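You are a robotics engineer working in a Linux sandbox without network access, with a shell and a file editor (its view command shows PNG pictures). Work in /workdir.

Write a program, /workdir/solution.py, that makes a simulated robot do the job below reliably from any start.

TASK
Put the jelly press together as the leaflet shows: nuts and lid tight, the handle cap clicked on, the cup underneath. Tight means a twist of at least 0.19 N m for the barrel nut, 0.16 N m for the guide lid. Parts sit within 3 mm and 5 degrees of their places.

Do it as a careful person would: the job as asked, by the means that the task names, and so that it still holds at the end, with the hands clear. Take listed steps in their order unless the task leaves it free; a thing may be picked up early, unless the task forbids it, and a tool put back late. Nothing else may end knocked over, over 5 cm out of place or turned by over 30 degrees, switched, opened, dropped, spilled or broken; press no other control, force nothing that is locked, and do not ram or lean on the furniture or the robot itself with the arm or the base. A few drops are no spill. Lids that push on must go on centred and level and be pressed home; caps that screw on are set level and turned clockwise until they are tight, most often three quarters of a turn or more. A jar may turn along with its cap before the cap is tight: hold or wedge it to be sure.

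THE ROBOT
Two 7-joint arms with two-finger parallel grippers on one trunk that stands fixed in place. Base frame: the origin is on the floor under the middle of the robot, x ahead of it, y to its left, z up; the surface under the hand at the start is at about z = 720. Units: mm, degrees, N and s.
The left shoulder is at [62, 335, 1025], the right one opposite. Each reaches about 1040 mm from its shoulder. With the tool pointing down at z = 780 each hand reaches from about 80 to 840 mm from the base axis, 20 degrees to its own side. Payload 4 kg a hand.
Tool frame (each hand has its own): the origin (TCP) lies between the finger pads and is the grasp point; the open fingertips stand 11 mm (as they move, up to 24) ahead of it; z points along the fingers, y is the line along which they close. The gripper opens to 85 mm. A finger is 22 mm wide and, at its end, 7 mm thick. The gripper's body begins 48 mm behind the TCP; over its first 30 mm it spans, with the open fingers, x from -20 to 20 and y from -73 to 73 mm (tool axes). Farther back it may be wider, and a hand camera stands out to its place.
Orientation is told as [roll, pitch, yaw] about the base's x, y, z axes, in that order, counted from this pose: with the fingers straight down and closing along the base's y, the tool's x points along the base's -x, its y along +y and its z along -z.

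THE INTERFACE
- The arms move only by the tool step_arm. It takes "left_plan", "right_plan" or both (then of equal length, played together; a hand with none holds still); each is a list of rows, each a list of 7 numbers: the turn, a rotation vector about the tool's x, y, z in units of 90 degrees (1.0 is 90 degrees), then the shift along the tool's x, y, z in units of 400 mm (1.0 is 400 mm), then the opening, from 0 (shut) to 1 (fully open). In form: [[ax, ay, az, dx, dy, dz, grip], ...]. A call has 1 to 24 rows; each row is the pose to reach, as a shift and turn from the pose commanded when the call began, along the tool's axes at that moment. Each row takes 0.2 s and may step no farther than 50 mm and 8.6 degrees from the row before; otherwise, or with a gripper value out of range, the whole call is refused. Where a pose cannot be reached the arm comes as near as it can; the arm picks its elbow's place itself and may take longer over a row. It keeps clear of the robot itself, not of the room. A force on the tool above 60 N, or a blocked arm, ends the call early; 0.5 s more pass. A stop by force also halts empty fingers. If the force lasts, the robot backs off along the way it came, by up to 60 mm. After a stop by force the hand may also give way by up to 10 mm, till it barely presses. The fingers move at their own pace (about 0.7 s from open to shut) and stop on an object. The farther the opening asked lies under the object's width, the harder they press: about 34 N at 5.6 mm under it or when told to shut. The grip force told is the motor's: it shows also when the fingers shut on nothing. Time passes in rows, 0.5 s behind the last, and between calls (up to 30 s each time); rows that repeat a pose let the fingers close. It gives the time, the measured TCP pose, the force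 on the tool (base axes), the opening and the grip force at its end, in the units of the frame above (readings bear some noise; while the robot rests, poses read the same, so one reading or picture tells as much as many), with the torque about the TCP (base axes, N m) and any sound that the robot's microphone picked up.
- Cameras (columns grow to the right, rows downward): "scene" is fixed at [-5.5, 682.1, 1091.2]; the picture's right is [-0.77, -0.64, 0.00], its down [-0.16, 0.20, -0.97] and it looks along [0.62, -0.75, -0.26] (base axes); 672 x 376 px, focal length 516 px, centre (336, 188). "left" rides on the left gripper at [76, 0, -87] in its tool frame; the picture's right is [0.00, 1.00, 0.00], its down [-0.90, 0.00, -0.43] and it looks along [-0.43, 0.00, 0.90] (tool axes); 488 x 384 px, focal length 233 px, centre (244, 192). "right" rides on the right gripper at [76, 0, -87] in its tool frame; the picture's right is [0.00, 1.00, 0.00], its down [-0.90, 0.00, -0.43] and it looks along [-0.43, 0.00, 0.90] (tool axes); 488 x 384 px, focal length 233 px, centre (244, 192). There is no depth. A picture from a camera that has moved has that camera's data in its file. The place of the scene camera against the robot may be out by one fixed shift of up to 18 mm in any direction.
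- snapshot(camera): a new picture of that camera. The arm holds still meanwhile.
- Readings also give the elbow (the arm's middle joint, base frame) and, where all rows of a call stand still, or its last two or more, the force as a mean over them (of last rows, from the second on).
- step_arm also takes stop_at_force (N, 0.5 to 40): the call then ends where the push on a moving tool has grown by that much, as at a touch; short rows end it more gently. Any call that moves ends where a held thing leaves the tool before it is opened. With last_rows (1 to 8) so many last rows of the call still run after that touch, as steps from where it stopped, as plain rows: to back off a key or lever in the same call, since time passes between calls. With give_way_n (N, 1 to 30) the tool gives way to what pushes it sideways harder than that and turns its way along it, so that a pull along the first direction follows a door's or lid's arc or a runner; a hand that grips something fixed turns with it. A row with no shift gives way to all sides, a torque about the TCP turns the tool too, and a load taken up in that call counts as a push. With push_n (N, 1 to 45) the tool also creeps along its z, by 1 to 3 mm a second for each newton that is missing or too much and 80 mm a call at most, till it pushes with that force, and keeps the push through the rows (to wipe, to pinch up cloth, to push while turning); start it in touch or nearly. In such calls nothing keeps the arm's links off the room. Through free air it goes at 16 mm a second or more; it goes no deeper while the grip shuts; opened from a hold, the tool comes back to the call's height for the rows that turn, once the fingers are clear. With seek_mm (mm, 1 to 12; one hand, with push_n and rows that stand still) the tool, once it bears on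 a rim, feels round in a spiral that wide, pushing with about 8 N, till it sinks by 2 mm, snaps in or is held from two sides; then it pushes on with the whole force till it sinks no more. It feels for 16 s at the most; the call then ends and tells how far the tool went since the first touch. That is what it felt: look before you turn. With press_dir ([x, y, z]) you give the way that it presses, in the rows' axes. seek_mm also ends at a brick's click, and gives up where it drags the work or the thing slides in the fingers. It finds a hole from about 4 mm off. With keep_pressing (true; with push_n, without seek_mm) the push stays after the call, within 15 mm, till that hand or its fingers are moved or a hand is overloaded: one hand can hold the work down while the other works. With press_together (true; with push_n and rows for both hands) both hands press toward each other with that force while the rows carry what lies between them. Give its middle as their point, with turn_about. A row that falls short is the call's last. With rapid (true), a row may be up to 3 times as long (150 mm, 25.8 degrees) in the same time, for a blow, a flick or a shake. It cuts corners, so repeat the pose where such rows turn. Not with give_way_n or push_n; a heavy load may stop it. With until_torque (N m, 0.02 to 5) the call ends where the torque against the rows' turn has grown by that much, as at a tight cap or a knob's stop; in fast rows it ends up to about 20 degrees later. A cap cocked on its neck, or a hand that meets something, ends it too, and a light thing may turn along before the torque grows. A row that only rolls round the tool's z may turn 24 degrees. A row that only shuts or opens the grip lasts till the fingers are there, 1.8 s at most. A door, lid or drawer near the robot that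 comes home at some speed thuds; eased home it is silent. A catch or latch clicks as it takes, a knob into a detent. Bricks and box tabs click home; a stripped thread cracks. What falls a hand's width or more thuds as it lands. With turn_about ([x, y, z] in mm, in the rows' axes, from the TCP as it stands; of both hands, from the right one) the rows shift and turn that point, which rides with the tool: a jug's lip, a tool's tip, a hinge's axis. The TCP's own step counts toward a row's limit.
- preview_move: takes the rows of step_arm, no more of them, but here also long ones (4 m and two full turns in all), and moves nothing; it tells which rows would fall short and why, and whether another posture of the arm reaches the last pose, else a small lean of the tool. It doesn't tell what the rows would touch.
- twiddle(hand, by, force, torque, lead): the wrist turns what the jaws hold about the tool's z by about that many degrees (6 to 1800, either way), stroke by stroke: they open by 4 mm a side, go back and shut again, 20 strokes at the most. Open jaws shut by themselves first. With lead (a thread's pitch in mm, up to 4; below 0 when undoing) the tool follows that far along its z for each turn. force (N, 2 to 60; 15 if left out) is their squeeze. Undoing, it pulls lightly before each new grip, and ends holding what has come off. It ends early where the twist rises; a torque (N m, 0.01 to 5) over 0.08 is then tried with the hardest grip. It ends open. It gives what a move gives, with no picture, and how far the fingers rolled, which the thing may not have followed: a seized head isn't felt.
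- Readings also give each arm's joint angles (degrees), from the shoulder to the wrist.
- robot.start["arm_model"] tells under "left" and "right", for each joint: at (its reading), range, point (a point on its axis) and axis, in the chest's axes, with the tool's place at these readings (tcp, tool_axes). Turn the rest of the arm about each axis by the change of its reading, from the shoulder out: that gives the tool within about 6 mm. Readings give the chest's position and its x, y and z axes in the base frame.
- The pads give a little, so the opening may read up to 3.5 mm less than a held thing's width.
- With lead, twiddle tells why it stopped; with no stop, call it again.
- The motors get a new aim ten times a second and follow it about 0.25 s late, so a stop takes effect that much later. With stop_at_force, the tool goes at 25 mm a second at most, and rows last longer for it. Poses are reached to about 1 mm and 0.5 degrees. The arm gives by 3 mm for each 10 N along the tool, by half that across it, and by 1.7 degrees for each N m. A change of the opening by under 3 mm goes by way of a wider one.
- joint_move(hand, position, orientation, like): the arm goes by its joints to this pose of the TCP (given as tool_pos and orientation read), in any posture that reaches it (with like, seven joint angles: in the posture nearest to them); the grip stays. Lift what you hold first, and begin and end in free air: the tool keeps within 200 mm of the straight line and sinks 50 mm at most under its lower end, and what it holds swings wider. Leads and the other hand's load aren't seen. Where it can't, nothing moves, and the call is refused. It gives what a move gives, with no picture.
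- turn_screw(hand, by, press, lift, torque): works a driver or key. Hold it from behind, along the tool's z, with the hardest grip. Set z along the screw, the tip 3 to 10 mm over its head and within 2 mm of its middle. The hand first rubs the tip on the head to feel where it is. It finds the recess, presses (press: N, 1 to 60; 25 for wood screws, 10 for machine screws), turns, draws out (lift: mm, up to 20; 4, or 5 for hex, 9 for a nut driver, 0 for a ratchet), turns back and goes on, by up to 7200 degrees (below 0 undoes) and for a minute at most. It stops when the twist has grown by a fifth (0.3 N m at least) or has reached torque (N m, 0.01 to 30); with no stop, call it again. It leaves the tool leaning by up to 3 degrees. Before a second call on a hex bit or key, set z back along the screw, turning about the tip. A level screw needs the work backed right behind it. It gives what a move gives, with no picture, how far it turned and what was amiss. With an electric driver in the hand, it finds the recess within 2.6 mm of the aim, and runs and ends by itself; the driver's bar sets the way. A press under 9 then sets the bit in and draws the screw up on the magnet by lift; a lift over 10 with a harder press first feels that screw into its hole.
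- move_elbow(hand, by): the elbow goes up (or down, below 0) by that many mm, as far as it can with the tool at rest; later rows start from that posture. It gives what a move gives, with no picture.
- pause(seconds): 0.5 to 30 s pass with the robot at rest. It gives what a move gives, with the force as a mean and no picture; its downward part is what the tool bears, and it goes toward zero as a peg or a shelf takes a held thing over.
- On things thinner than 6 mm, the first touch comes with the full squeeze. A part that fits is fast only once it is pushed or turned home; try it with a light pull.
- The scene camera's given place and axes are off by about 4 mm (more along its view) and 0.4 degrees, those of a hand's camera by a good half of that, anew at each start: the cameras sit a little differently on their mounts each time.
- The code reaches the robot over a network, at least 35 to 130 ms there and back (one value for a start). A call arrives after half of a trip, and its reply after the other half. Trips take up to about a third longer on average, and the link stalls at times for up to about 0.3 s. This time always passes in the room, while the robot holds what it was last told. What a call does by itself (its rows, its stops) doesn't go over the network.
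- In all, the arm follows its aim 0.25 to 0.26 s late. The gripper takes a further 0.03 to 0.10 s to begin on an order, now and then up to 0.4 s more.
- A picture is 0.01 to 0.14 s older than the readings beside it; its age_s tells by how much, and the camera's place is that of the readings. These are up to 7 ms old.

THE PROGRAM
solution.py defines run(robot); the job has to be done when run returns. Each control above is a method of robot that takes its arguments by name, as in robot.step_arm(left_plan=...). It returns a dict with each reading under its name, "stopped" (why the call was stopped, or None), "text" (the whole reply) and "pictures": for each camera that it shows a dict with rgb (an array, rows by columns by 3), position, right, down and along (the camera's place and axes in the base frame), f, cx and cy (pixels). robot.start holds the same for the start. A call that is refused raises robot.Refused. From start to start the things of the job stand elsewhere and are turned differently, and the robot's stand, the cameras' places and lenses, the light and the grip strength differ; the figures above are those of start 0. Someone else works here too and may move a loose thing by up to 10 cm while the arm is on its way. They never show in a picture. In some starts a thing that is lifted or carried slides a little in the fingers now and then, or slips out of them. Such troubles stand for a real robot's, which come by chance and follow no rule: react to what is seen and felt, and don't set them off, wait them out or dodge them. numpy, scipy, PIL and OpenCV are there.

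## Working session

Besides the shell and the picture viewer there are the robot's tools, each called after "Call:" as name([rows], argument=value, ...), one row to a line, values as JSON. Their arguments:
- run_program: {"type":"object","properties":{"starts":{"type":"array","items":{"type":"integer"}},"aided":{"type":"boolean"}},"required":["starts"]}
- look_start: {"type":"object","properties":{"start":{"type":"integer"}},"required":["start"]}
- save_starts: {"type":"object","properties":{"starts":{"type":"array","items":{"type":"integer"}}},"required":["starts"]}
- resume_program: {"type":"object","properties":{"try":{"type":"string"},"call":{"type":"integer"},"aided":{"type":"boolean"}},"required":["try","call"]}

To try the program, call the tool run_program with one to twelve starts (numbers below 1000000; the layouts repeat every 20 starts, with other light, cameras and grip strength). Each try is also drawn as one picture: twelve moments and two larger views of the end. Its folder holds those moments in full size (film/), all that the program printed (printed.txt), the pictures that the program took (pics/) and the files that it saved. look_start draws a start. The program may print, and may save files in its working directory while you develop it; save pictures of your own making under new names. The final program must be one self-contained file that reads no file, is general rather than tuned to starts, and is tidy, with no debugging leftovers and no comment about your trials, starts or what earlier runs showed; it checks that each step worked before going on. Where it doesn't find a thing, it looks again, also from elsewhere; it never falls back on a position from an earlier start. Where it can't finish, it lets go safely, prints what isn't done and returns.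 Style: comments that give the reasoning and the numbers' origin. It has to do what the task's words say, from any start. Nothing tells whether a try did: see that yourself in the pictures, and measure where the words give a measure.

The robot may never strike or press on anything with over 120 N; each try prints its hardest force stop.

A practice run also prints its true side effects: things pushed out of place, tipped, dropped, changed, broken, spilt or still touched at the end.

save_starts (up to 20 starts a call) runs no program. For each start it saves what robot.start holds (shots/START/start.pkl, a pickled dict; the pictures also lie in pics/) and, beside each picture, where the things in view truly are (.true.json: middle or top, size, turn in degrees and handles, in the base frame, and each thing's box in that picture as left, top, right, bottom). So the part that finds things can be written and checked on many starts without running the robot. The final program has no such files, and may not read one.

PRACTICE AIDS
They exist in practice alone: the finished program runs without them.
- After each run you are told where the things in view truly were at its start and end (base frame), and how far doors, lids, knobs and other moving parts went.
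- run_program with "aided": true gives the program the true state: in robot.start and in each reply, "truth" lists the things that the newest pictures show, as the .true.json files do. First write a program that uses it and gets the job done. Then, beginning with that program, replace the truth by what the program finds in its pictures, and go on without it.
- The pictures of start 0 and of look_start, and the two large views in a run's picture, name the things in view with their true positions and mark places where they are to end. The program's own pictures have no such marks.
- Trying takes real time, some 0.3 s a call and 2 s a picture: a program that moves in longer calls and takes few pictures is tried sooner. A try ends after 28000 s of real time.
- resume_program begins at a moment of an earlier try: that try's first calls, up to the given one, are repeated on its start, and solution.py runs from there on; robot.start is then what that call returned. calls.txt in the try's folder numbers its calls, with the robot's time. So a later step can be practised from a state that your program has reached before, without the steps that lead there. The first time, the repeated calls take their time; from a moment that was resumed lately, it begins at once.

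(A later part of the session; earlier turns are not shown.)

```bash
cd /workdir; for s in 212 213 214 215 216 217 218 219; do echo == $s; grep -E "RESULT|SETUP|TROUBLE|END" runs/028_start$s/log.txt | cut -c1-260; done
```

```text
== 212
  195 RESULT cap FLOOR
  195 END 0 
== 213
  341 RESULT cap (180, [437.0, 208.0, 728.0]) moves 3 tries 0 secs 193 [(np.False_, 'err[-0.2  0.6  0. ]')]
  446 RESULT nut (0, [616.0, -48.0, 728.0]) moves 0 tries 0 secs 69 [(np.False_, 'err[0.1 0.6 0. ]'), (np.False_, 'err[ 4.4  1.  -4. ] tilt90')]
  605 TROUBLE reaching for the cap: stopped in row 15 (left hand): the force on the tool changed by as much as was asked; the commanded pose now lies on the row's line, as far along as the tool got
  664 TROUBLE the cap is no longer where it was
  781 RESULT cap (86, [466.0, 359.0, 730.0]) moves 4 tries 2 secs 294 [(np.False_, 'err[0.6 0.6 0. ]')]
  878 RESULT bar (0, [419.0, 155.0, 727.0]) moves 0 tries 0 secs 44 [(np.False_, 'err[-0.4  0.4  0. ] yaw0.5')]
 1064 RESULT nut (0, [505.0, 306.0, 728.0]) moves 2 tries 0 secs 158 [(np.False_, 'err[ 4.4  1.  -4. ] tilt90'), (np.False_, 'err[-0.1  0.6  0. ]')]
 1140 TROUBLE on the way: the arm fell short
 1143 TROUBLE on the way: the arm fell short
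 1146 TROUBLE on the way: the arm fell short
 1149 TROUBLE on the way: the arm fell short
 1149 RESULT cup (90, [556.0, -27.0, 741.0]) moves 0 tries 3 secs 58 [(np.True_, 'err[-0.1  0.7  0.1] yaw90.2 tilt90')]
 1149 END 0 
== 214
  503 RESULT bar (90, [357.0, -149.0, 729.0]) moves 3 tries 0 secs 374 [(np.False_, 'err[0.5 0.1 0. ] yaw-0.2')]
  697 RESULT cap (86, [395.0, 194.0, 730.0]) moves 2 tries 0 secs 166 [(np.False_, 'err[0.4 0.3 0. ]')]
  828 RESULT nut (0, [312.0, -22.0, 728.0]) moves 1 tries 0 secs 102 [(np.False_, 'err[ 0.1 -0.1  0. ]'), (np.False_, 'err[0.4 0.4 0. ]')]
  848 SETUP cup Trouble('carrying the cup: stopped in row 1 (right hand): the held thing left the tool; the commanded pose is now the measured one')
 1157 TROUBLE carrying the cap: stopped in row 1 (right hand): the held thing left the tool; the commanded pose is now the measured one
 1232 TROUBLE the cap is no longer where it was
 1399 RESULT cap (180, [349.0, -201.0, 728.0]) moves 6 tries 2 secs 433 [(np.False_, 'err[-0.  -0.2  0. ]')]
 1720 RESULT lid (180, [531.0, -178.0, 736.0]) moves 3 tries 0 secs 293 [(np.False_, 'err[ 0.4 -0.1  0. ]')]
 1720 END 0 
== 215
  174 RESULT bar (0, [286.0, -15.0, 727.0]) moves 0 tries 0 secs 42 [(np.False_, 'err[-0.3 -0.   0. ] yaw-0.0')]
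  473 TROUBLE bringing the cap to its place: stopped in row 9 (right hand): the force on the tool changed by as much as was asked; the commanded pose now lies on the row's line, as far along as the tool got
  873 RESULT cap (180, [544.0, 77.0, 728.0]) moves 5 tries 1 secs 665 [(np.False_, 'err[ 0.2 -0.   0. ]')]
 1078 RESULT cup (0, [244.0, -67.0, 741.0]) moves 0 tries 0 secs 178 [(np.False_, 'err[-0.7 -0.5  0. ] yaw-0.7')]
 1191 RESULT nut (0, [588.0, -48.0, 728.0]) moves 0 tries 0 secs 59 [(np.False_, 'err[0.2 0.5 0. ]'), (np.False_, 'err[ 0.2 -0.3  0. ]')]
 1214 SETUP lid Trouble('the lid is no longer where it was')
 1395 RESULT cap (0, [289.0, -177.0, 728.0]) moves 0 tries 0 secs 80 [(np.False_, 'err[ 0.3 -0.6  0. ]')]
 1417 SETUP nut Trouble('carrying the nut: stopped in row 6 (right hand): the held thing left the tool; the commanded pose is now the measured one')
 1465 END 0 
== 216
  195 RESULT lid (0, [577.0, -156.0, 736.0]) moves 0 tries 0 secs 52 [(np.False_, 'err[0.3 0.6 0. ]')]
  473 TROUBLE no plan
  473 TROUBLE no plan
  473 TROUBLE no plan
  473 TROUBLE no plan
  473 RESULT cap (180, [331.0, -184.0, 728.0]) moves 3 tries 3 secs 225 [(np.True_, 'err[ 0.2 -0.1 -0.5] tilt180')]
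  473 END 0 
== 217
  312 RESULT cup (0, [423.0, -100.0, 741.0]) moves 0 tries 0 secs 160 [(np.False_, 'err[ 0.1 -0.4  0. ] yaw-0.2')]
  562 RESULT nut (180, [379.0, 145.0, 728.0]) moves 3 tries 0 secs 222 [(np.False_, 'err[-0.2 -0.5  0. ]'), (np.False_, 'err[ 0.6 -0.8  0. ]')]
  798 RESULT cap (180, [294.0, 144.0, 728.0]) moves 3 tries 0 secs 206 [(np.False_, 'err[-0.2 -0.6  0. ]')]
  990 RESULT cap (88, [383.0, -41.0, 730.0]) moves 2 tries 0 secs 164 [(np.False_, 'err[ 0.1 -0.1  0. ]')]
 1077 RESULT lid (0, [641.0, -124.0, 736.0]) moves 0 tries 0 secs 53 [(np.False_, 'err[ 0.2 -0.3  0. ]')]
 1163 TROUBLE no plan
 1163 TROUBLE no plan
 1163 TROUBLE no plan
 1163 TROUBLE no plan
 1163 RESULT nut (0, [444.0, -113.0, 728.0]) moves 0 tries 3 secs 49 [(np.False_, 'err[ 0.6 -0.8  0. ]'), (np.True_, 'err[0.7 1.1 0.1] tilt90')]
 1163 END 0 
== 218
  168 RESULT cap (0, [581.0, 6.0, 728.0]) moves 0 tries 0 secs 36 [(np.False_, 'err[ 0.1 -0.2  0. ]')]
  571 RESULT lid (180, [525.0, -224.0, 736.0]) moves 4 tries 0 secs 370 [(np.False_, 'err[-0.2 -0.   0. ]')]
  607 SETUP nut Trouble('carrying the nut: stopped in row 1 (left hand): the held thing left the tool; the commanded pose is now the measured one')
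  714 RESULT cap (0, [575.0, 1.0, 728.0]) moves 0 tries 0 secs 37 [(np.False_, 'err[0.8 0.5 0. ]')]
  783 RESULT bar (0, [288.0, 52.0, 727.0]) moves 0 tries 0 secs 39 [(np.False_, 'err[0.8 0.1 0. ] yaw-0.2')]
  850 TROUBLE on the way: the arm fell short
  850 RESULT cup (0, [377.0, -142.0, 741.0]) moves 0 tries 1 secs 37 [(np.False_, 'err[ 0.7 -0.6  0. ] yaw0.6')]
  853 SETUP nut Trouble('on the way: the arm fell short')
  853 END 0 
== 219
  527 TROUBLE the nut is no longer where it was
  580 TROUBLE no plan
  580 TROUBLE no plan
  580 TROUBLE no plan
  580 RESULT nut (0, [422.0, -38.0, 728.0]) moves 1 tries 3 secs 443 [(np.False_, 'err[-0.2  1.   0. ]'), (np.True_, 'err[198.2  -4.4  15.5]')]
  580 END 0 
```

```bash
cd /workdir; cat tools/lg.py; python3 tools/lg.py 028_start213 1060 1150 all | cut -c1-330; echo; python3 tools/lg.py 028_start218 780 860 all | cut -c1-330
```

```text
import sys,re
# prints the log without the routine lines
d=sys.argv[1]; a=float(sys.argv[2]) if len(sys.argv)>2 else 0; b=float(sys.argv[3]) if len(sys.argv)>3 else 1e9
pic=None
for l in open(f'/workdir/runs/{d}/log.txt'):
    m=re.match(r'\s*(\d+) ',l)
    if not m: print(l[:200].rstrip()); continue
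    t=float(m.group(1))
    p=re.search(r' pic (\d+)',l)
    if p: pic=p.group(1); continue
    if not a<=t<=b or re.search(r'stroke|twiddle|votes|HEARD|SHORT|  stand|  hold|preview',l) and 'all' not in sys.argv: continue
    l=re.sub(r"\[\('left'.*",'',l); l=re.sub(r'(pitch -?\d+) \[.*',r'\1',l); l=re.sub(r'stopped in row.*: the force.*','stop',l); l=re.sub(r' +',' ',l)
    print(f'p{pic}',l[:190].rstrip())
p103  1064 votes [0. 0. 0. 0.] [0. 0. 1.]
p103  1064 votes [ 0. -0.25] [-0. -1. 0.]
p103  1064 votes [-0.25 -0.25 -0.25 -0.25] [-0. -0. -1.]
p103  1064 found nut 0.81 [489. 171. 720.] axis [0. 0. 1.] err[-0.1 0.6 0. ] next [(0.26, [-0.0, -0.0, -1.0])]
p103  1064 RESULT nut (0, [505.0, 306.0, 728.0]) moves 2 tries 0 secs 158 [(np.False_, 'err[ 4.4 1. -4. ] tilt90'), (np.False_, 'err[-0.1 0.6 0. ]')]
p103  1064 cup left at [496. -30. 720.] yaw -180 to 180 pitch 0
p104  1074 sees cup 0.78 [0.1 0.2 0. ] err[ 0.6 -0.4 0. ] yaw0.9
p105  1082 sees cup 0.71 [ 0. -0.3 0. ] err[ 0.6 -0.4 0. ] yaw0.4
p105  1083 grip 13.9 21.5 [71.3 -0. 52.2]
p105  1089 HEARD thud
p105  1091 DROP cup 9
p107  1106 SHORT [510.9 -33.9 931.1] [500. -2. 950.] 78 [ 74.7 81.7 119.9 78.3 92.1 -110.6 -175.5] ['left hand out of reach, approached as far as the arm can: row 6 (row 6: joint 7 at its end (1
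p107  1107 SHORT [510.9 -33.7 931. ] [500. -2. 950.] 78 [ 74.6 81.6 119.7 78.2 92.1 -110.7 -175.4] ['left hand out of reach, approached as far as the arm can: row 1 (row 1: joint 7 at its end (1
p108  1107 gone nut 0.12 err[ 4.4 1. -4. ] tilt90
p108  1107 found cup 0.56 [589. -22. 748.] axis [-0.73 0.68 0. ] err[-0.1 0.7 0.1] yaw90.2 tilt90 next [(0.43, [0.7, -0.7, 0.0])]
p108  1107 votes [0. 0. 0.] [0. 0. 1.]
p108  1107 votes [-0.21 -0.23 -0.23] [-0. -0. -1.]
p108  1107 votes [0. 0.] [0.1 0.5 0.9]
p108  1107 votes [0. 0. 0.] [-0.1 0. 1. ]
p108  1107 votes [0. 0. 0.] [0. 0.1 1. ]
p108  1107 votes [0. 0. 0.] [-0.1 -0. 1. ]
p108  1107 votes [0. 0. 0.] [-0.2 0. 1. ]
p108  1107 votes [0. 0. 0.] [-0.2 -0. 1. ]
p108  1107 votes [0. 0.] [0. 0.5 0.9]
p108  1107 votes [0. 0.] [0.1 0.5 0.9]
p108  1107 votes [0. 0. 0.] [0. 0.4 0.9]
p108  1107 votes [-0.21 -0.24 -0.23] [ 0.2 -0.2 -1. ]
p108  1107 votes [0. 0. 0.] [-0.1 -0. 1. ]
p108  1138 SHORT [509.2 -33.7 947.3] [ 511. -34. 1080.] 0 [ 75.8 77. 115.4 77. 97.3 -107.3 -175.4] ['left hand out of reach, approached as far as the arm can: row 1 (row 1: joint 7 at its end (1
p108  1140 SHORT [508.2 -32.7 968.9] [ 511. -34. 1080.] 1 [ 72.3 80.6 126.3 75.4 89.5 -117.2 -175.1] ['left hand out of reach, approached as far as the arm can: row 1 (row 1: joint 6, 7 at its en
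p108  1140 TROUBLE on the way: the arm fell short
p108  1143 SHORT [507.3 -29.4 997.1] [ 508. -33. 1080.] 0 [ 71.9 77.1 126. 72.9 91.9 -117.8 -174.8] ['left hand out of reach, approached as far as the arm can: row 1 (row 1: joint 6, 7 at its end
p108  1143 SHORT [ 507.4 -28.2 1016.2] [ 508. -33. 1080.] 1 [ 72. 74.4 125.2 70.9 93.9 -117.4 -175.3] ['left hand out of reach, approached as far as the arm can: row 1 (row 1: joint 6, 7 at its e
p108  1143 TROUBLE on the way: the arm fell short
p108  1145 SHORT [ 507.2 -26.8 1031.5] [ 507. -28. 1080.] 0 [ 71.6 72.6 125.3 69.2 94.7 -118. -175.3] ['left hand out of reach, approached as far as the arm can: row 1 (row 1: joint 6, 7 at its e
p108  1146 SHORT [ 506.9 -26. 1043.4] [ 507. -28. 1080.] 1 [ 71.8 70.7 124.2 67.9 96.2 -117.5 -175.4] ['left hand out of reach, approached as far as the arm can: row 1 (row 1: joint 6, 7 at its e
p108  1146 TROUBLE on the way: the arm fell short
p108  1147 SHORT [ 506.2 -23.9 1052.4] [ 507. -26. 1062.] 0 [ 71.5 69.7 124.3 67. 96.8 -118. -175.5] ['left hand out of reach, approached as far as the arm can: row 1 (row 1: joint 6, 7 at its en
p108  1148 SHORT [ 505.7 -24.1 1060.1] [ 507. -26. 1080.] 1 [ 71.7 68.9 124.6 66.5 97. -118. -175.2] ['left hand out of reach, approached as far as the arm can: row 1 (row 1: joint 6, 7 at its en
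p108  1149 SHORT [ 506.1 -23.4 1064.8] [ 507. -26. 1080.] 1 [ 71.4 68.4 124.5 65.8 97.1 -118.2 -175.5] ['left hand out of reach, approached as far as the arm can: row 1 (row 1: joint 6, 7 at its
p108  1149 TROUBLE on the way: the arm fell short
p108  1149 RESULT cup (90, [556.0, -27.0, 741.0]) moves 0 tries 3 secs 58 [(np.True_, 'err[-0.1 0.7 0.1] yaw90.2 tilt90')]
p108  1149 END 0

p80  783 found bar 0.76 [289. 52. 720.] axis [0. 0. 1.] err[0.8 0.1 0. ] yaw-0.2 next [(0.43, [-0.8, -0.6, 0.0])]
p80  783 RESULT bar (0, [288.0, 52.0, 727.0]) moves 0 tries 0 secs 39 [(np.False_, 'err[0.8 0.1 0. ] yaw-0.2')]
p80  783 cup left at [ 323. -146. 720.] yaw 175 to 180 pitch 0
p81  791 sees cup 0.8 [0.6 0.5 0. ] err[ 0.9 -0.3 0. ] yaw1.0
p82  800 sees cup 0.67 [ 0.1 -0.2 0. ] err[ 1.1 -0.1 0. ] yaw0.1
p82  801 grip 13.8 44.6 [71.4 -0. 51.9]
p82  810 HEARD thud
p82  813 DROP cup 7
p84  829 SHORT [ 356. -157.2 931. ] [ 355. -124. 950.] 77 [ 96.7 79.3 116.1 80.4 96.6 -106.9 -175.5] ['left hand out of reach, approached as far as the arm can: row 7 (row 7: joint 7 at its end
p84  830 SHORT [ 355.9 -157.4 931.5] [ 355. -124. 950.] 77 [ 96.6 79.2 116. 80.4 96.6 -106.9 -175.4] ['left hand out of reach, approached as far as the arm can: row 1 (row 1: joint 7 at its end
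p85  830 found cup 0.76 [ 404. -146. 720.] axis [0. 0. 1.] err[ 0.7 -0.6 0. ] yaw0.6 next [(0.61, [0.0, -0.0, -1.0])]
p85  849 SHORT [ 354.5 -157.3 948.4] [ 356. -157. 1080.] 1 [ 95.5 78.8 118.8 78.5 95.7 -110.4 -175.3] ['left hand out of reach, approached as far as the arm can: row 1 (row 1: joint 7 at its end
p85  850 SHORT [ 355. -155.3 981.8] [ 356. -157. 1080.] 1 [ 92.8 79.1 126.3 75.5 92.1 -117.4 -175.7] ['left hand out of reach, approached as far as the arm can: row 1 (row 1: joint 6, 7 at its e
p85  850 TROUBLE on the way: the arm fell short
p85  850 RESULT cup (0, [377.0, -142.0, 741.0]) moves 0 tries 1 secs 37 [(np.False_, 'err[ 0.7 -0.6 0. ] yaw0.6')]
p85  852 SHORT [ 355.5 -154.4 1000.5] [ 355. -155. 1080.] 1 [ 92.3 76.9 126.5 73.5 93.2 -118.1 -175.6] ['left hand out of reach, approached as far as the arm can: row 1 (row 1: joint 6, 7 at its
p85  853 SHORT [ 355.5 -151.4 1019.9] [ 355. -155. 1080.] 1 [ 92.5 74. 125.4 72.1 95.5 -117.6 -175.4] ['left hand out of reach, approached as far as the arm can: row 1 (row 1: joint 6, 7 at its
p85  853 SETUP nut Trouble('on the way: the arm fell short')
p85  853 END 0
```

```bash
cd /workdir; cat src/g_scene.py
```

```text
# ---------------------------------------------------------------- what stands where

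def check(stopped, doing):
    if stopped:
        raise Trouble(f'{doing}: {stopped}')


class Scene:
    """What is known to stand where, and the looking and the free moves that go with it."""

    def __init__(self, robot):
        self.link = Link(robot)
        self.arms = [Arm(self.link, 'left'), Arm(self.link, 'right')]
        self.busy = None                # the arm at work; the other one is parked
        self.stand, self.loose, self.built = None, [], []
        self.room = self.likely_room = Heights()
        self.first_spots = None         # where the things stood when they were first seen
        self.palette = None
        self.surveyed = False           # whether the stand's place can be relied on
        self.doubt = None               # a spot where a part went missing or something went wrong

    def things(self, but=None):
        return [thing for thing in [self.stand, *self.loose, *self.built] if thing and thing is not but]

    def missing(self):
        kinds = [step.kind for step in STEPS]
        for thing in self.loose + self.built:
            kinds.remove(thing.kind)
        return kinds

    def look(self, arm):
        reply = self.link.call('snapshot', camera=arm.side)
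        keep(self, arm, reply)  #D
        return View(reply['pictures'][arm.side], arm)

    def way_to(self, arm, goal, opening):
        """Empty fingers pass over the tallest loose part wherever it stands, since somebody may move it,
        and over a part that was lost as if it stood on the top plate."""
        tops = [SHAPES[step.kind].high[2] for step in STEPS[len(self.built):]]
        tops += [PLATE_TOP + SHAPES[kind].high[2] for kind in self.missing() if self.palette]
        return arm.route(arm.aim, goal, hand_points(opening), Heights(self.likely_room, self.things()), max([70, *tops]) + 25)

    def travel(self, arm, goal, opening=FULL_OPEN):
        """Takes an empty hand to the goal, or as far down toward it as there is room."""
        check(arm.follow(self.way_to(arm, goal, opening), opening), 'on the way')

    def park(self, arm):
        """Above the leaflet's top, out of the other arm's way, and so far out that the upper arm still leans ahead."""
        goal = tool_pose((440, 480 * arm.sign, 1080), -90 * arm.sign)
        if arm.twisted:
            self.travel(arm, arm.within_reach(arm.aim.at_height(goal.p[2])))
            try:
                arm.untwist(goal)
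            except Trouble as refusal:      # the posture is only awkward, so the work can go on in it
                print(refusal)
        if norm(arm.pose.p - goal.p) > 30:
            self.travel(arm, goal)

    def use(self, arm):
        self.park(self.arms[arm is self.arms[0]])
        if arm.twisted:
            self.park(arm)
        self.busy = arm

    def arm_for(self, spot):
        """The arm at work if it reaches high over the spot with ease, else the nearer one."""
        pose = tool_pose((*spot[:2], TABLE_Z + 250), 0)
        return min(self.arms, key=lambda arm: max(arm.stretch(pose), 695) - 0.1 * (arm is self.busy))

    def overview(self, arm):
        """Two views from 350 mm above the table, which cover what the arm reaches on its side."""
        self.use(arm)
        views = []
        for x, y, yaw in ((390, 130, 15), (570, 175, 25)):
            self.travel(arm, tool_pose((x, 50 + arm.sign * y, 1070), arm.sign * yaw))
            views.append(self.look(arm))
        return views

    def look_round(self, arm, centre, sides=4, along=None):
        """Views of a spot from all sides, at changing heights and leans so that they also tell the camera's error.
        Given a direction to look along, they are taken from lower down and farther out."""
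        self.use(arm)
        views, bearing = [], arm.bearing(tool_pose(centre, 0))
        first, stations = 180 / sides, ((30, 230, -12), (30, 190, 10), (30, 230, 10), (30, 190, -12))
        if along is not None:
            first, stations = np.clip(arm.sign * (along - bearing) % 90, 15, 75), [(95, centre[2] - TABLE_Z + 100, -10)] * 4
        for k, (out, height, pitch) in enumerate(stations[:sides]):
            yaw = bearing + arm.sign * (first + k * 360 / sides)
            goal = tool_pose(upright(*centre[:2], TABLE_Z, yaw).out((-out, 0, height)), yaw, pitch)
            for _ in range(3):      # drawn toward the shoulder, it may have to rise again
                goal = arm.within_reach(goal.at_height(self.way_to(arm, goal, FULL_OPEN)[-1].p[2]))
            arm.follow(self.way_to(arm, goal, FULL_OPEN), FULL_OPEN)       # a view from short of the goal will do too
            views.append(self.look(arm))
        return views

    def survey(self):
        """Finds the stand from above, then looks round it with both hands for the parts and for the room."""
        left, right = self.arms
        self.surveyed = False
        views = self.overview(left) + self.overview(right)
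        found = Overhead(views, TABLE_Z, (520, 50), 360).candidates('stand', 4)
        for stand in found:
            fit(stand, views, reaches=(8, 6, 4, 3, 2))
        stand = max(found, key=lambda stand: match(stand, views))
        note('stand', [round(match(s, views), 2) for s in found], stand.pose.p, stand.pose.yaw)  #D
        self.move_stand(stand)
        views += self.look_round(right, stand.pose.p) + self.look_round(left, stand.pose.p)
        stand = Thing('stand', stand.pose)
        fit(stand, views, self.built, reaches=(6, 4, 3, 2, 1.5), calibrate=self.arms)
        note('stand', round(match(stand, views, self.built), 2), off_truth(stand), [a.mount.round(2) for a in self.arms])  #D
        if match(stand, views, self.built) < 0.4:
            raise Trouble('the stand was not found')
        self.move_stand(stand)
        if self.palette is None:
            self.find_first(views)
            self.room, self.likely_room = map_room(views, self.things())
        self.surveyed = True
        return views

    def move_stand(self, stand):
        """The stand isn't fixed to the table; what is built on it goes along."""
        for thing in self.built:
            thing.pose = stand.pose @ self.stand.pose.inv() @ thing.pose
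        self.stand = stand

    def check_stand(self, views, held=()):
        """A single view gives the stand to about 1.2 mm, so only a greater shift of a stud is taken as a move."""
        stand, others = Thing('stand', self.stand.pose), [*held, *self.built, *self.loose]
        fit(stand, views, others, reaches=(6, 4, 3, 2, 1.5))
        studs = [(-STUD_X, 0, 0), (STUD_X, 0, 0)]
        shift = np.linalg.norm(stand.pose.out(studs) - self.stand.pose.out(studs), axis=1).max()
        note('  stand', round(match(stand, views, others), 2), round(shift, 1), off_truth(stand), 'was', off_truth(self.stand))  #D
        if match(stand, views, others) < 0.4:
            self.surveyed = False
            raise Trouble('the stand is no longer where it was')
        if shift > 2:
            self.move_stand(stand)

    def accept(self, scored):
        """Takes the best of the scored poses as those of the missing parts."""
        for score, thing in sorted(scored, key=lambda pair: -pair[0]):
            if score > 0.31 and thing.kind in self.missing() and not any(map(thing.overlaps, self.things())):
                self.loose.append(thing)
                note('found', thing.kind, round(score, 2), thing.pose.p.round(), 'axis', thing.pose.R[:, 2].round(2), off_truth(thing), 'next', [(round(s, 2), t.pose.R[:, 2].round(1).tolist()) for s, t in sorted(scored, key=lambda pair: -pair[0]) if t.kind == thing.kind and t.pose.R[:, 2] @ thing.pose.R[:, 2] < 0.7][:1])  #D

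    def find_first(self, views):
        """At first, everything stands upright on the table; this is also when the parts' colours are learnt."""
        overhead = Overhead(views, TABLE_Z, self.stand.pose.p, 380, behind=[self.stand])
        guesses = [thing for kind in sorted(set(self.missing())) for thing in overhead.candidates(kind, 5)]
        for thing in guesses:
            fit(thing, views, [self.stand], reaches=(4, 2.5, 1.5))
        self.accept([(match(thing, views, [self.stand]), thing) for thing in guesses])
        self.first_spots = np.array([thing.middle for thing in self.things()])
        self.palette = Palette(views, self.things())

    def score(self, thing, views):
        """Edges count most, colours weed out look-alikes, and in doubt a part is taken as still upright."""
        known = self.things()
        if any(map(thing.overlaps, known)):
            return 0.0
        score = match(thing, views, known) * math.sqrt(self.palette.likeness(thing, views, known)) + 0.03 * (not thing.fallen)
        if thing.kind == 'cap' and abs(thing.pose.R[2, 2]) < 0.3:
            score *= 1.17       # blur makes its square side look round
        if thing.kind in ('basket', 'nut', 'cap') and score > 0.2:
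            score *= 1 + 2 * right_way_round(thing, views, known)
        return score

    def find_again(self, views, centre, half, laid=None):
        """A missing part may have been moved, or have fallen any way up onto the table, the stand or the lid."""
        levels = [(0, centre, half), (BASE_TOP, self.stand.pose.p, 90), (PLATE_TOP, self.stand.pose.p, 90)]
        levels += [(LID_TOP, thing.pose.p, 30) for thing in self.built if thing.kind == 'lid']
        for kind in sorted(self.missing(), key=lambda kind: -SHAPES[kind].radius):
            known, weights, rests = self.things(), [self.palette.near(kind, view) for view in views], []
            for level, around, reach in levels:
                overhead = Overhead(views, TABLE_Z + level, around, reach, weights=weights)
                if not level:       # the robot's own body and the things round the work have look-alikes
                    overhead.ruled_out = self.likely_room.off_bare_table(overhead.xy) > 20
                for thing in itertools.chain(*(overhead.candidates(kind, 3, *rest) for rest in ((0, 0), *FALLEN[kind]))):
                    if self.palette.likeness(thing, views, known) > 0.25:
                        fit(thing, views, known, reaches=(4, 2.5, 1.5))
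                        rests.append((self.score(thing, views), thing, overhead.table))
            rests.sort(key=lambda rest: -rest[0])
            scored = [rest[:2] for rest in rests]
            for enough in (0.75, 0.45, 0.45):       # unless one of these is plainly right, it may lean on something near them
                if rests and max(score for score, _ in scored) < enough:
                    _, rest, level = rests[0]
                    scored += self.leaning_near(rest, level, views)
                    rests = [other for other in rests if norm(other[1].middle - rest.middle) > 25]
            if laid:        # a lying part looks much the same either way round, so the way that it was laid down counts
                scored = [(score + 0.08 * (thing.pose.R[:, 2] @ laid.R[:, 2] > 0.8), thing) for score, thing in scored]
            self.accept(scored)

    def leaning_near(self, rest, level, views):
        """Scored poses for a part that is roughly there; they have to be clearly better than a plain way to rest."""
        known = self.things()
        clearest = sorted(views, key=lambda view: -len(view.colours(rest, known)) / norm(view.camera().p - rest.middle))[:4]
        guesses = any_way_up(rest.kind, rest.middle, level, clearest, [self.palette.near(rest.kind, view) for view in clearest], 10)
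        guesses.append(Thing(rest.kind, rest.pose))
        for guess in guesses:
            fit(guess, clearest, known, (8, 8, 8, 15, 15, 15), guess.pose.R, (6, 5, 4, 3, 2, 1.5, 1.5))
            if guess.kind == 'bar' and guess.pose.R[2, 2] < 0:      # either face of it may be its top
                guess.pose = guess.pose @ Pose(2 * guess.shape.middle, about('x', 180))
        # A fit that has drifted into the air has only caught other things' edges.
        return [(self.score(guess, views) - 0.06, guess) for guess in guesses if abs(guess.lowest - level) < 25]

    def look_close(self, part, laid=None):
        """Finds a part anew in four low views, two of them along its axis."""
        x, y, _ = part.pose.R[:, 2]
        views = self.look_round(self.arm_for(part.middle), part.middle, along=math.degrees(math.atan2(y, x)))
        self.loose.remove(part)
        self.check_loose(views)
        self.find_again(views, part.middle, 110, laid)
        # Steel may show weakly, but that will do where the views before have found it as well.
        if part.kind in self.missing() and self.score(part, views) > 0.22:
            self.loose.append(part)

    def lose(self, part):
        self.loose.remove(part)
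        self.doubt = part.pose.p

    def still_there(self, part, view, limit):
        """Fits a loose part anew in a view; if it is not there, it is struck off the known things."""
        seen = Thing(part.kind, part.pose)
        if part.fallen and len(view.outline(seen, self.things(part))[0]) < len(part.shape.points) / 4:
            note('  out of sight')  #D
            return      # a hand that leans far has it out of sight
        fit(seen, [view], self.things(part), reaches=(5, 3, 2, 1.5))
        score = match(seen, [view], self.things(part))
        note('  sees', part.kind, round(score, 2), (seen.pose.p - part.pose.p).round(1), off_truth(seen))  #D
        if score < 0.25 or norm(seen.pose.p - part.pose.p) > limit:
            self.lose(part)
            raise Trouble(f'the {part.kind} is no longer where it was')
        part.pose = seen.pose

    def check_loose(self, views, but=None):
        """Strikes off the loose parts whose places are in plain sight and do not show them."""
        for part in [part for part in self.loose if part is not but]:
            seen, others = Thing(part.kind, part.pose), self.things(part)
            if sum(len(view.outline(seen, others)[0]) for view in views) > 30:
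                fit(seen, views, others, reaches=(3, 2))
                if match(seen, views, others) < 0.22:
                    note('  gone', part.kind, round(match(seen, views, others), 2), off_truth(part))  #D
                    self.lose(part)
```

```bash
cd /workdir; cat src/f_parts.py src/e_room.py
```

```text
# ---------------------------------------------------------------- how the parts are held, and where they go

@dataclass
class Grip:
    width: float            # what the gripper reads on it
    tips: float             # height of the fingertips on the part
    hold: float             # height of the middle of the pads' contact
    yaws: tuple = tuple(range(0, 360, 15))      # of the tool against the part
    spots: tuple = ((0, 0),)                    # where on the part it may be held, the best first

    def tool(self, spot, yaw, pitch):
        """The tool's pose in the part's frame; a leaning fingertip's lower corner keeps 2.5 mm off the table."""
        lean, ahead = math.radians(pitch), tips_ahead(self.width)
        z = max(self.tips, 2.5 + 11 * abs(math.sin(lean))) + ahead * math.cos(lean)
        tool = tool_pose((*spot, z), yaw, pitch)
        return tool.shifted((self.hold - z) / math.cos(lean) * tool.R[:, 2] * [1, 1, 0])


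GRIPS = {
    # Above the ears, and across them so that the camera sees one.
    'barrel': Grip(50.1, 36.5, 48, yaws=tuple(half + off for half in (0, 180) for off in range(-45, 46, 15))),
    'nut': Grip(24.1, 2.8, 10),
    # Only 9.5 mm of it stand out of the barrel, so it is held by its top and slides the last 7 mm.
    'basket': Grip(42.6, 51.5, 59),
    'plunger': Grip(10.0, 75, 90),
    # By the top of the rim: any deeper, and the palm would meet the plunger's rod.
    'lid': Grip(57.4, 12.2, 18),
    'bar': Grip(17.8, 2.5, 7, yaws=(0, 180), spots=((0, 0), (22, 0), (-22, 0))),
    'cap': Grip(19.9, 2.6, 7),
    'cup': Grip(14.2, 27.5, 33, yaws=(90, 270), spots=((0, -71),)),
}
PITCHES = (0, 10, -10, 20, -20, 30, -30)


@dataclass(eq=False)
class Hold:
    tool: Pose              # in the part's frame
    width: float
    cost: float = 0.0       # of using it rather than the plainest

    @property
    def opening(self):
        return self.width + 13.0


def upright_holds(kind, for_its_place=True):
    grip = GRIPS[kind]
    yaws, pitches, spots = grip.yaws, PITCHES, grip.spots
    if not for_its_place and kind == 'bar':
        spots += ((35, 0), (-35, 0))                    # its end may be all that stands clear
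    if for_its_place and kind == 'cup':
        yaws, pitches = (90,), (-14, -8, -22, -30)      # camera outward and wrist leaning out, to pass the lid
    if for_its_place and kind == 'lid':
        pitches = PITCHES[:5]                           # leaning farther, the links would meet the rod
    return [Hold(grip.tool(spot, yaw, pitch), grip.width,
                 abs(pitch - pitches[0]) / 8 + math.dist(spot, spots[0]) / 7 + (kind == 'barrel') * abs(wrap(2 * yaw)) / 60)
            for spot, yaw, pitch in itertools.product(spots, yaws, pitches)]


def next_ups(part):
    """The directions in a fallen part that may come up next, a quarter turn nearer to upright. The bar is longer
    than the fingers open, so from its side it goes by way of standing on end; either face of it may be the top."""
    x, y, z = np.eye(3)
    up = part.pose.R[2]
    if part.kind == 'bar':
        return [x, -x] if abs(up[1]) > max(abs(up[2]), 0.1) else [way for way in (z, -z) if up @ way > -0.5]
    if up[2] > -0.5:
        return [z]
    if up[2] > -0.98:
        return [unit(up * [1, 1, 0])]
    return {'barrel': [y, -y], 'cup': [x, -x]}.get(part.kind) or [about('z', yaw) @ x for yaw in range(0, 360, 45)]


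def fallen_holds(part, body, next_up, turned):
    """Holds on that piece of the part by which that direction can be turned up about the line that the fingers close along (or by which
    the part can be moved as it lies), and the part's axes after that. The hand leans by half of the turn one way
    to take the part and by the rest the other way to set it down, and stays off the table both times."""
    up = part.pose.R[2]
    across, angle = unit(np.cross(next_up, up) + 1e-9), math.degrees(math.acos(min(1, next_up @ up))) * turned
    before = resting(part.kind, part.pose.R, 0, 0, 0)
    after = resting(part.kind, part.pose.R @ Rot.from_rotvec(angle * across, degrees=True).as_matrix(), 0, 0, 0)
    if part.kind == 'bar':      # the pads have to lie flat on two of its sides
        across = max(np.vstack([np.eye(3)[1:], -np.eye(3)[1:]]), key=lambda side: side @ across)
    width = float(np.ptp(body.points @ across))
    axis = 0 if part.kind == 'bar' else 2
    spine = body.middle + np.outer(np.arange(body.low[axis], body.high[axis]) - body.middle[axis], np.eye(3)[axis])
    shut, opened, tip = hand_points(width), hand_points(width + 13), tips_ahead(width)
    holds = []
    for lean, side in itertools.product(angle / 2 + np.array([0, -8, 8, -16, 16]), (1, -1)):
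        ahead = Rot.from_rotvec(-lean * across, degrees=True).apply(unit((up @ across) * across - up))
        R = np.array([np.cross(side * across, ahead), side * across, ahead]).T
        found = []
        for point, beyond, beside in itertools.product(spine[::math.ceil(len(spine) / 15)], (0, 2, 4, 7, 11), (0, 5, -5)):
            tool = Pose(point + R @ (beside, 0, beyond - tip), R)
            x, _, z = tool.into(spine).T
            pinched = spine[(np.abs(x) < 11) & (z <= tip) & (z > tip - 30)]
            # The more of its length between the pads, and the nearer its middle, the better.
            if len(pinched) > min(9, len(spine) / 3):
                found.append((20 / len(pinched) + norm(pinched.mean(0) - part.shape.core.mean(0)) / 20 + (abs(beside) - beyond) / 20, tool))
        taken = []
        for cost, tool in sorted(found, key=lambda pair: pair[0]):
            # It may be let fall the last 2 mm; the open fingers must pass it both from above and away again.
            if all(norm(tool.p - p) > 14 for p in taken) and (before @ tool).out(shut)[:, 2].min() > 1.5 \
                    and (after @ tool).out(shut)[:, 2].min() > -2:
                swept = tool.out(opened) + np.array([rise * pose.R[2] for pose in (before, after) for rise in range(0, 60, 6)])[:, None]
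                if part.shape.distance(swept, filled=True).min() > 3:
                    camera_under = R[:, 0] @ up < -0.35
                    holds.append(Hold(tool, width, cost + abs(lean - angle / 2) / 10 + 2 * camera_under))
                    taken.append(tool.p)
    return holds, after.R


def table_holds(part, turned=True):
    """The holds by which a part can be set down on the table, each list with the part's axes there."""
    if part.pose.R[2, 2] > 0.9:
        return [(upright_holds(part.kind, False), np.eye(3))]
    bodies = [Shape(solid) for solid in part.shape.drawn[:2 if part.kind == 'plunger' else 1]]      # its head or its rod
    return [fallen_holds(part, body, up, turned) for body in bodies for up in next_ups(part)[:None if turned else 1]]


@dataclass
class Step:
    """Heights are those of the part's underside above the table, as felt by lowering it."""
    kind: str
    seat: float             # where it ends
    entry: float            # where it first meets what guides it
    x: float = 0.0
    thread: float = 0.0     # the pitch
    rests: float = None     # where it rests on the start of its thread or on its catch

    def ways(self, stand):
        """The ways in, each as poses of the part from above the entry to where it is lowered."""
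        if self.kind == 'cup':
            # From the front or a side, between the rails' top (21.5) and the barrel's underside (72 less its own
            # 41.5), to 4 mm before the stop at the back.
            return [[stand @ upright(x, y, self.entry + 4), stand @ upright(0, -4, self.entry + 4)]
                    for x, y in ((0, -82), (122, -4), (-122, -4))]
        return [[stand @ upright(self.x, 0, self.entry + 3, yaw)] for yaw in range(0, 360, REPEATS.get(self.kind, 20))]

    def place(self, stand, height=None):
        return stand @ upright(self.x, 0, height or self.seat)


# In the leaflet's order.
STEPS = [Step('barrel', 72, 98),
         Step('nut', 102, 119, -STUD_X, thread=1, rests=107.7),
         Step('nut', 102, 119, STUD_X, thread=1, rests=107.7),
         Step('basket', 74.5, 132),
         Step('plunger', 77.5, 141.5),
         Step('lid', 122, 206.5, thread=3, rests=127.8),
         Step('bar', 183, 206.5),
         Step('cap', 197.5, 206.5, rests=199),
         Step('cup', 14, 21.5)]


# ---------------------------------------------------------------- the room round the work

def feature_points(views):
    """Points on printed and patterned surfaces, from features that two views agree on."""
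    sift, described, points = cv2.SIFT_create(contrastThreshold=0.02), [], [np.zeros((0, 3))]
    for view in views:
        keys, words = sift.detectAndCompute(cv2.cvtColor(view.rgb, cv2.COLOR_RGB2GRAY), view.free.astype(np.uint8))
        if len(keys) > 1:
            described.append((view.camera().p, view.rays(np.array([key.pt for key in keys]) - 0.25), words))
    for (a, rays_a, words_a), (b, rays_b, words_b) in itertools.combinations(described, 2):
        pairs = [(m.queryIdx, m.trainIdx) for m, rival in cv2.BFMatcher().knnMatch(words_a, words_b, k=2)
                 if m.distance < 0.8 * rival.distance]
        if pairs:
            u, v = (rays[list(at)] for rays, at in zip((rays_a, rays_b), zip(*pairs)))
            cos = np.minimum((u * v).sum(1), 0.9999)
            s = (u - cos[:, None] * v) @ (b - a) / (1 - cos ** 2)
            t = s * cos - v @ (b - a)
            p, q = a + s[:, None] * u, b + t[:, None] * v
            sound = (np.linalg.norm(p - q, axis=1) < 2.5) & (cos < math.cos(math.radians(12))) & (s > 80) & (t > 80) & (s < 800)
            points.append((p + q)[sound] / 2)
    return np.vstack(points)


def find_leaflet(views):
    """The leaning plane that most features above the table lie on, as a frame on its foot line (x along
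    the foot, y away behind it), with its slope and the features on it; None if there is none."""
    points = feature_points(views)
    points = points[(points[:, 2] > TABLE_Z + 15) & (points[:, 2] < TABLE_Z + 320)]
    on, dice = np.zeros(len(points), bool), np.random.default_rng(0)
    for _ in range(1500 if len(points) > 20 else 0):
        a, b, c = points[dice.choice(len(points), 3, replace=False)]
        normal = np.cross(b - a, c - a)
        if 0.1 * norm(normal) < abs(normal[2]) < 0.8 * norm(normal):
            on = max(on, np.abs((points - a) @ normal) < 2.5 * norm(normal), key=np.sum)
    if on.sum() < 20:
        return None
    points = points[on]
    normal = np.linalg.svd(points - points.mean(0), full_matrices=False)[2][2]
    normal *= np.sign(normal[2])
    slope = norm(normal[:2]) / normal[2]
    foot = upright(*points.mean(0), math.degrees(math.atan2(normal[0], -normal[1])))
    return foot.shifted((TABLE_Z - foot.p[2]) * (UP + foot.R[:, 1] / slope)), slope, points


class Heights:
    """How high things reach (base z) over each 2 mm cell of the room ahead; 0 where the table is bare."""
    CELL, CORNER, COUNT = 2.0, np.array([0.0, -600.0]), 601

    def __init__(self, room=None, things=()):
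        self.grid = np.zeros((self.COUNT, self.COUNT), np.float32) if room is None else room.grid.copy()
        self.grown = {}
        for thing in things:
            for solid in thing.shape.solids:
                points, patch = thing.pose.out(Shape.edges(solid, None)[0]), np.zeros_like(self.grid)
                cv2.fillConvexPoly(patch, cv2.convexHull(self.cells(points).round().astype(np.int32)), points[:, 2].max())
                np.maximum(self.grid, patch, out=self.grid)

    def cells(self, points):
        return (points[..., :2] - self.CORNER) / self.CELL

    def off_bare_table(self, points):
        """How far each point is from the nearest stretch of bare table that is 30 mm wide or more."""
        bare = cv2.morphologyEx(np.uint8(self.grid == 0), cv2.MORPH_OPEN, np.ones((15, 15), np.uint8))
        gaps, cells = self.CELL * cv2.distanceTransform(1 - bare, cv2.DIST_L2, 5), self.cells(points)
        return np.where(((cells < 0) | (cells > self.COUNT - 1)).any(-1), np.inf, sample(gaps, cells))

    def lift_needed(self, poses, body, margin):
        """How far each pose must rise for the body's points to pass everything by the margin."""
        if margin not in self.grown:
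            size = 2 * round(margin / self.CELL) + 1
            self.grown[margin] = cv2.dilate(self.grid, cv2.getStructuringElement(cv2.MORPH_ELLIPSE, (size, size)))
        points = np.array([pose.out(body) for pose in poses])
        return (sample(self.grown[margin], self.cells(points), cv2.INTER_NEAREST) + margin - points[..., 2]).max(1)

    def clearance(self, poses, body):
        """How near the body comes to anything, in steps of 2 mm up to 14."""
        return sum(2.0 * (self.lift_needed(poses, body, margin) <= 0) for margin in range(2, 16, 2))


def map_room(views, known):
    """What stands round the work: the leaflet as a ramp, and the rest by where no view shows bare table.
    Gives two maps: of the leaflet alone, and with the rest, whose height of 80 is a guess."""
    sure, likely = Heights(), Heights()
    half = Heights.CELL * (Heights.COUNT - 1) / 2
    overhead = Overhead(views, TABLE_Z, Heights.CORNER + half, half)
    leaflet = find_leaflet(views)
    if leaflet:
        foot, slope, features = leaflet
        x, y, _ = np.moveaxis(foot.into(np.dstack([overhead.xy, overhead.xy[..., :1]])), -1, 0)
        along = foot.into(features)[:, 0]
        # The sheet's blank border bears no features, so it is taken as 80 wider each way; it is 265 high.
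        behind = (y > 0) & (x > along.min() - 80) & (x < along.max() + 80)
        sure.grid[behind] = TABLE_Z + np.minimum(slope * y[behind], 275)
    taken = cv2.dilate(Heights(things=known).grid, np.ones((13, 13), np.uint8)) > 0
    near = (np.linalg.norm(overhead.xy - known[0].pose.p[:2], axis=2) < 200) & ~taken
    bare = np.zeros(taken.shape, bool)
    for lab, seen, _ in overhead.layers(0):
        if (seen[near] > 0.99).sum() > 2000:
            lab = cv2.blur(lab, (3, 3))
            table = np.median(lab[near & (seen > 0.99)], axis=0)
            light = lab[..., 0] / table[0]        # a shadow takes up to half of the light and leaves the hue
            bare |= (seen > 0.99) & (light > 0.5) & (np.linalg.norm(lab[..., 1:] - light[..., None] * table[1:], axis=2) < 3)
    other = cv2.morphologyEx(np.uint8(~bare & ~taken), cv2.MORPH_OPEN, np.ones((9, 9), np.uint8))
    _, patches, sizes, _ = cv2.connectedComponentsWithStats(other)
    other[sizes[patches, cv2.CC_STAT_AREA] < 700] = 0       # patches under 53 mm square are blind spots behind parts
    likely.grid = np.maximum(sure.grid, np.float32(other) * (TABLE_Z + 80))
    return sure, likely
```

```bash
cd /workdir; python3 tools/lg.py 028_start213 345 450 | cut -c1-250; echo; python3 tools/lg.py 028_start217 1080 1170 | cut -c1-250; echo; python3 tools/lg.py 028_start216 200 480 | cut -c1-250;  echo; python3 tools/lg.py 028_start219 100 600 | cut -c1-250
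```

```text
p38  349 nut right at [616. -48. 720.] yaw 105 to 105 pitch 0
p39  357 sees nut 0.67 [ 0.1 -0. 0. ] err[0.3 0.3 0. ]
p40  368 sees nut 0.48 [-0.6 -0.3 0. ] err[-0.3 0. 0. ]
p40  369 grip 24.3 21.9 [-0.5 0. 27.3]
p40  377 DROP nut 2
p40  387 untwisted right [ 439.6 -479.9 1080. ] [-20.7 13.2 1.5 85.1 -0.5 81.6 -67.6]
p43  405 found nut 0.36 [611. 24. 720.] axis [0. 0. 1.] err[ 4.4 1.1 -4. ] tilt90 next [(0.19, [-0.8, -0.6, 0.0])]
p47  446 found nut 0.4 [611. 24. 720.] axis [0. 0. 1.] err[ 4.4 1. -4. ] tilt90 next [(0.28, [-1.0, -0.0, 0.0])]
p47  446 RESULT nut (0, [616.0, -48.0, 728.0]) moves 0 tries 0 secs 69 [(np.False_, 'err[0.1 0.6 0. ]'), (np.False_, 'err[ 4.4 1. -4. ] tilt90')]
p47  446 cap left at [521. 249. 720.] yaw -90 to -90 pitch 0

p108  1094 sees nut 0.66 [ 0.2 -0.9 0. ] err[-0. -1.5 0. ]
p109  1105 sees nut 0.4 [-0.8 0.8 0. ] err[-0.8 -0.6 0. ]
p109  1106 grip 24.9 43.6 [-2.8 0. 27.8]
p109  1114 DROP nut 1
p112  1133 found nut 0.42 [443. -27. 720.] axis [0. 0. 1.] err[ 1. 2.7 -4. ] tilt90 next [(0.35, [-0.4, -0.9, 0.0])]
p116  1163 found nut 0.43 [440. -36. 732.] axis [0.33 0.94 0. ] err[0.7 1.1 0.1] tilt90 next [(0.4, [0.0, 0.0, 1.0])]
p116  1163 not wary
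p116  1163 TROUBLE no plan
p116  1163 not wary
p116  1163 TROUBLE no plan
p116  1163 not wary
p116  1163 TROUBLE no plan
p116  1163 not wary
p116  1163 TROUBLE no plan
p116  1163 RESULT nut (0, [444.0, -113.0, 728.0]) moves 0 tries 3 secs 49 [(np.False_, 'err[ 0.6 -0.8 0. ]'), (np.True_, 'err[0.7 1.1 0.1] tilt90')]
p116  1163 END 0

p20  218 cap left at [396. -67. 720.] yaw -105 to -105 pitch 10
p21  227 sees cap 0.63 [-0.1 0.4 0. ] err[-0.4 0.5 0. ]
p22  236 sees cap 0.49 [0. 0.5 0. ] err[-0.3 1. 0. ]
p22  238 grip 19.6 36.5 [-0.9 -0. 30.2]
p22  248 DROP cap 6
p25  266 found cap 1.06 [ 331. -184. 736.] axis [-0. -0. -1.] err[-0.2 -0.4 -0.5] tilt180 next [(0.57, [0.1, 1.0, 0.0])]
p29  290 found cap 1.14 [ 331. -184. 736.] axis [ 0. -0. -1.] err[ 0.2 -0.1 -0.5] tilt180 next [(0.68, [1.0, 0.1, 0.0])]
p29  290 not wary
p29  328 aside cup right [ 343. -101. 730.] 60
p29  328 cup right at [ 385. -137. 720.] yaw 178 to -30 pitch 0
p30  335 sees cup 0.7 [0.2 0.7 0. ] err[ 0.2 -0.4 0. ] yaw1.3
p31  345 sees cup 0.61 [ 1. -0.2 0. ] err[ 1.2 -0.5 0. ] yaw0.8
p31  346 grip 13.7 36.8 [72.6 -0. 51.4]
p31  357 lowered cup short 0.4 xy [0.4 0.4] [ 0. -0.8 0.7] stop
p31  359 not wary
p31  359 aside cup right [ 343. -127. 730.] 120
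p31  359 cup right at [ 343. -101. 720.] yaw 150 to -150 pitch 0
p32  394 sees cup 0.56 [ 1.5 -0.5 0. ] err[-0.4 0.1 0. ] yaw-0.6
p33  402 sees cup 0.58 [-1.4 -0.3 0. ] err[-1.6 0.1 0. ] yaw0.4
p33  403 grip 14.2 37.4 [-72.3 0. 53.5]
p33  414 lowered cup short 0.3 xy [ 1.5 -0.5] [-0.5 0. 0.8] stop
p33  416 not wary
p33  416 aside cup right [324. -18. 730.] 0
p33  416 cup right at [ 343. -127. 720.] yaw -150 to 90 pitch 0
p34  447 sees cup 0.59 [2.7 0.5 0. ] err[-1.1 -0.2 0. ] yaw0.4
p35  456 sees cup 0.53 [ 0.4 -0.8 0. ] err[-0.7 -1. 0. ] yaw0.4
p35  458 grip 13.9 37.2 [-71.4 0. 53.1]
p35  470 lowered cup short -0.1 xy [ 0.7 -0.5] [-0.7 0.3 0. ] stop
p35  473 not wary
p35  473 TROUBLE no plan
p35  473 not wary
p35  473 TROUBLE no plan
p35  473 not wary
p35  473 TROUBLE no plan
p35  473 not wary
p35  473 TROUBLE no plan
p35  473 RESULT cap (180, [331.0, -184.0, 728.0]) moves 3 tries 3 secs 225 [(np.True_, 'err[ 0.2 -0.1 -0.5] tilt180')]
p35  473 END 0

p12  115 sees nut 0.65 [ 0.5 -0.2 0. ] err[0.4 0.5 0. ]
p13  126 sees nut 0.68 [0.5 0. 0. ] err[0.9 0.5 0. ]
p13  127 grip 24.2 28.9 [ 1. 0. 27.5]
p13  137 DROP nut 3
p20  193 stand [0.63, 0.35, 0.31, 0.33] [569.40331252 25.00874091 720. ] -138.00878769706284
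p28  242 stand 0.67 err[0.1 0.4 0.5] yaw0.0 [array([ 1.41, 0.29, -0.12, -0.15, -0.15, -0.01]), array([-0.73, 0.14, 2.03, 0.13, 0.14, 0.22])]
p37  352 found nut 0.33 [494. 86. 734.] axis [0. 0. 1.] err[ -12.7 -103.5 14. ] next [(0.26, [-0.7, -0.7, -0.0])]
p47  453 found nut 0.36 [648. 104. 832.] axis [-0.1 0.99 0.01] err[140.1 -78.1 103.6] next [(0.26, [-0.4, -0.4, -0.8])]
p51  485 found nut 0.34 [652. 92. 746.] axis [-0.67 -0.59 0.44] err[ 139.4 -102.3 21.1] next [(0.21, [0.7, 0.5, -0.4])]
p51  485 aside nut left [577. 187. 738.] -42
p51  485 nut left at [652. 92. 746.] yaw -139 to -139 pitch -8
p52  519 sees nut 0.49 [ 0.5 -0.3 0. ] err[ 139.9 -102.6 21.1]
p53  527 sees nut 0.16 [-0. 1. 0.] err[ 139.7 -101.4 21.1]
p53  527 TROUBLE the nut is no longer where it was
p56  545 found nut 0.37 [626. 112. 740.] axis [-0.73 -0.66 0.2 ] err[112.9 -82.9 13.3] next [(0.29, [0.8, 0.6, -0.2])]
p60  580 found nut 0.38 [626. -48. 742.] axis [-0.67 0.73 0.14] err[198.2 -4.4 15.5] next [(0.32, [0.7, -0.7, -0.2])]
p60  580 not wary
p60  580 TROUBLE no plan
p60  580 not wary
p60  580 TROUBLE no plan
p60  580 not wary
p60  580 TROUBLE no plan
p60  580 RESULT nut (0, [422.0, -38.0, 728.0]) moves 1 tries 3 secs 443 [(np.False_, 'err[-0.2 1. 0. ]'), (np.True_, 'err[198.2 -4.4 15.5]')]
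p60  580 END 0
```

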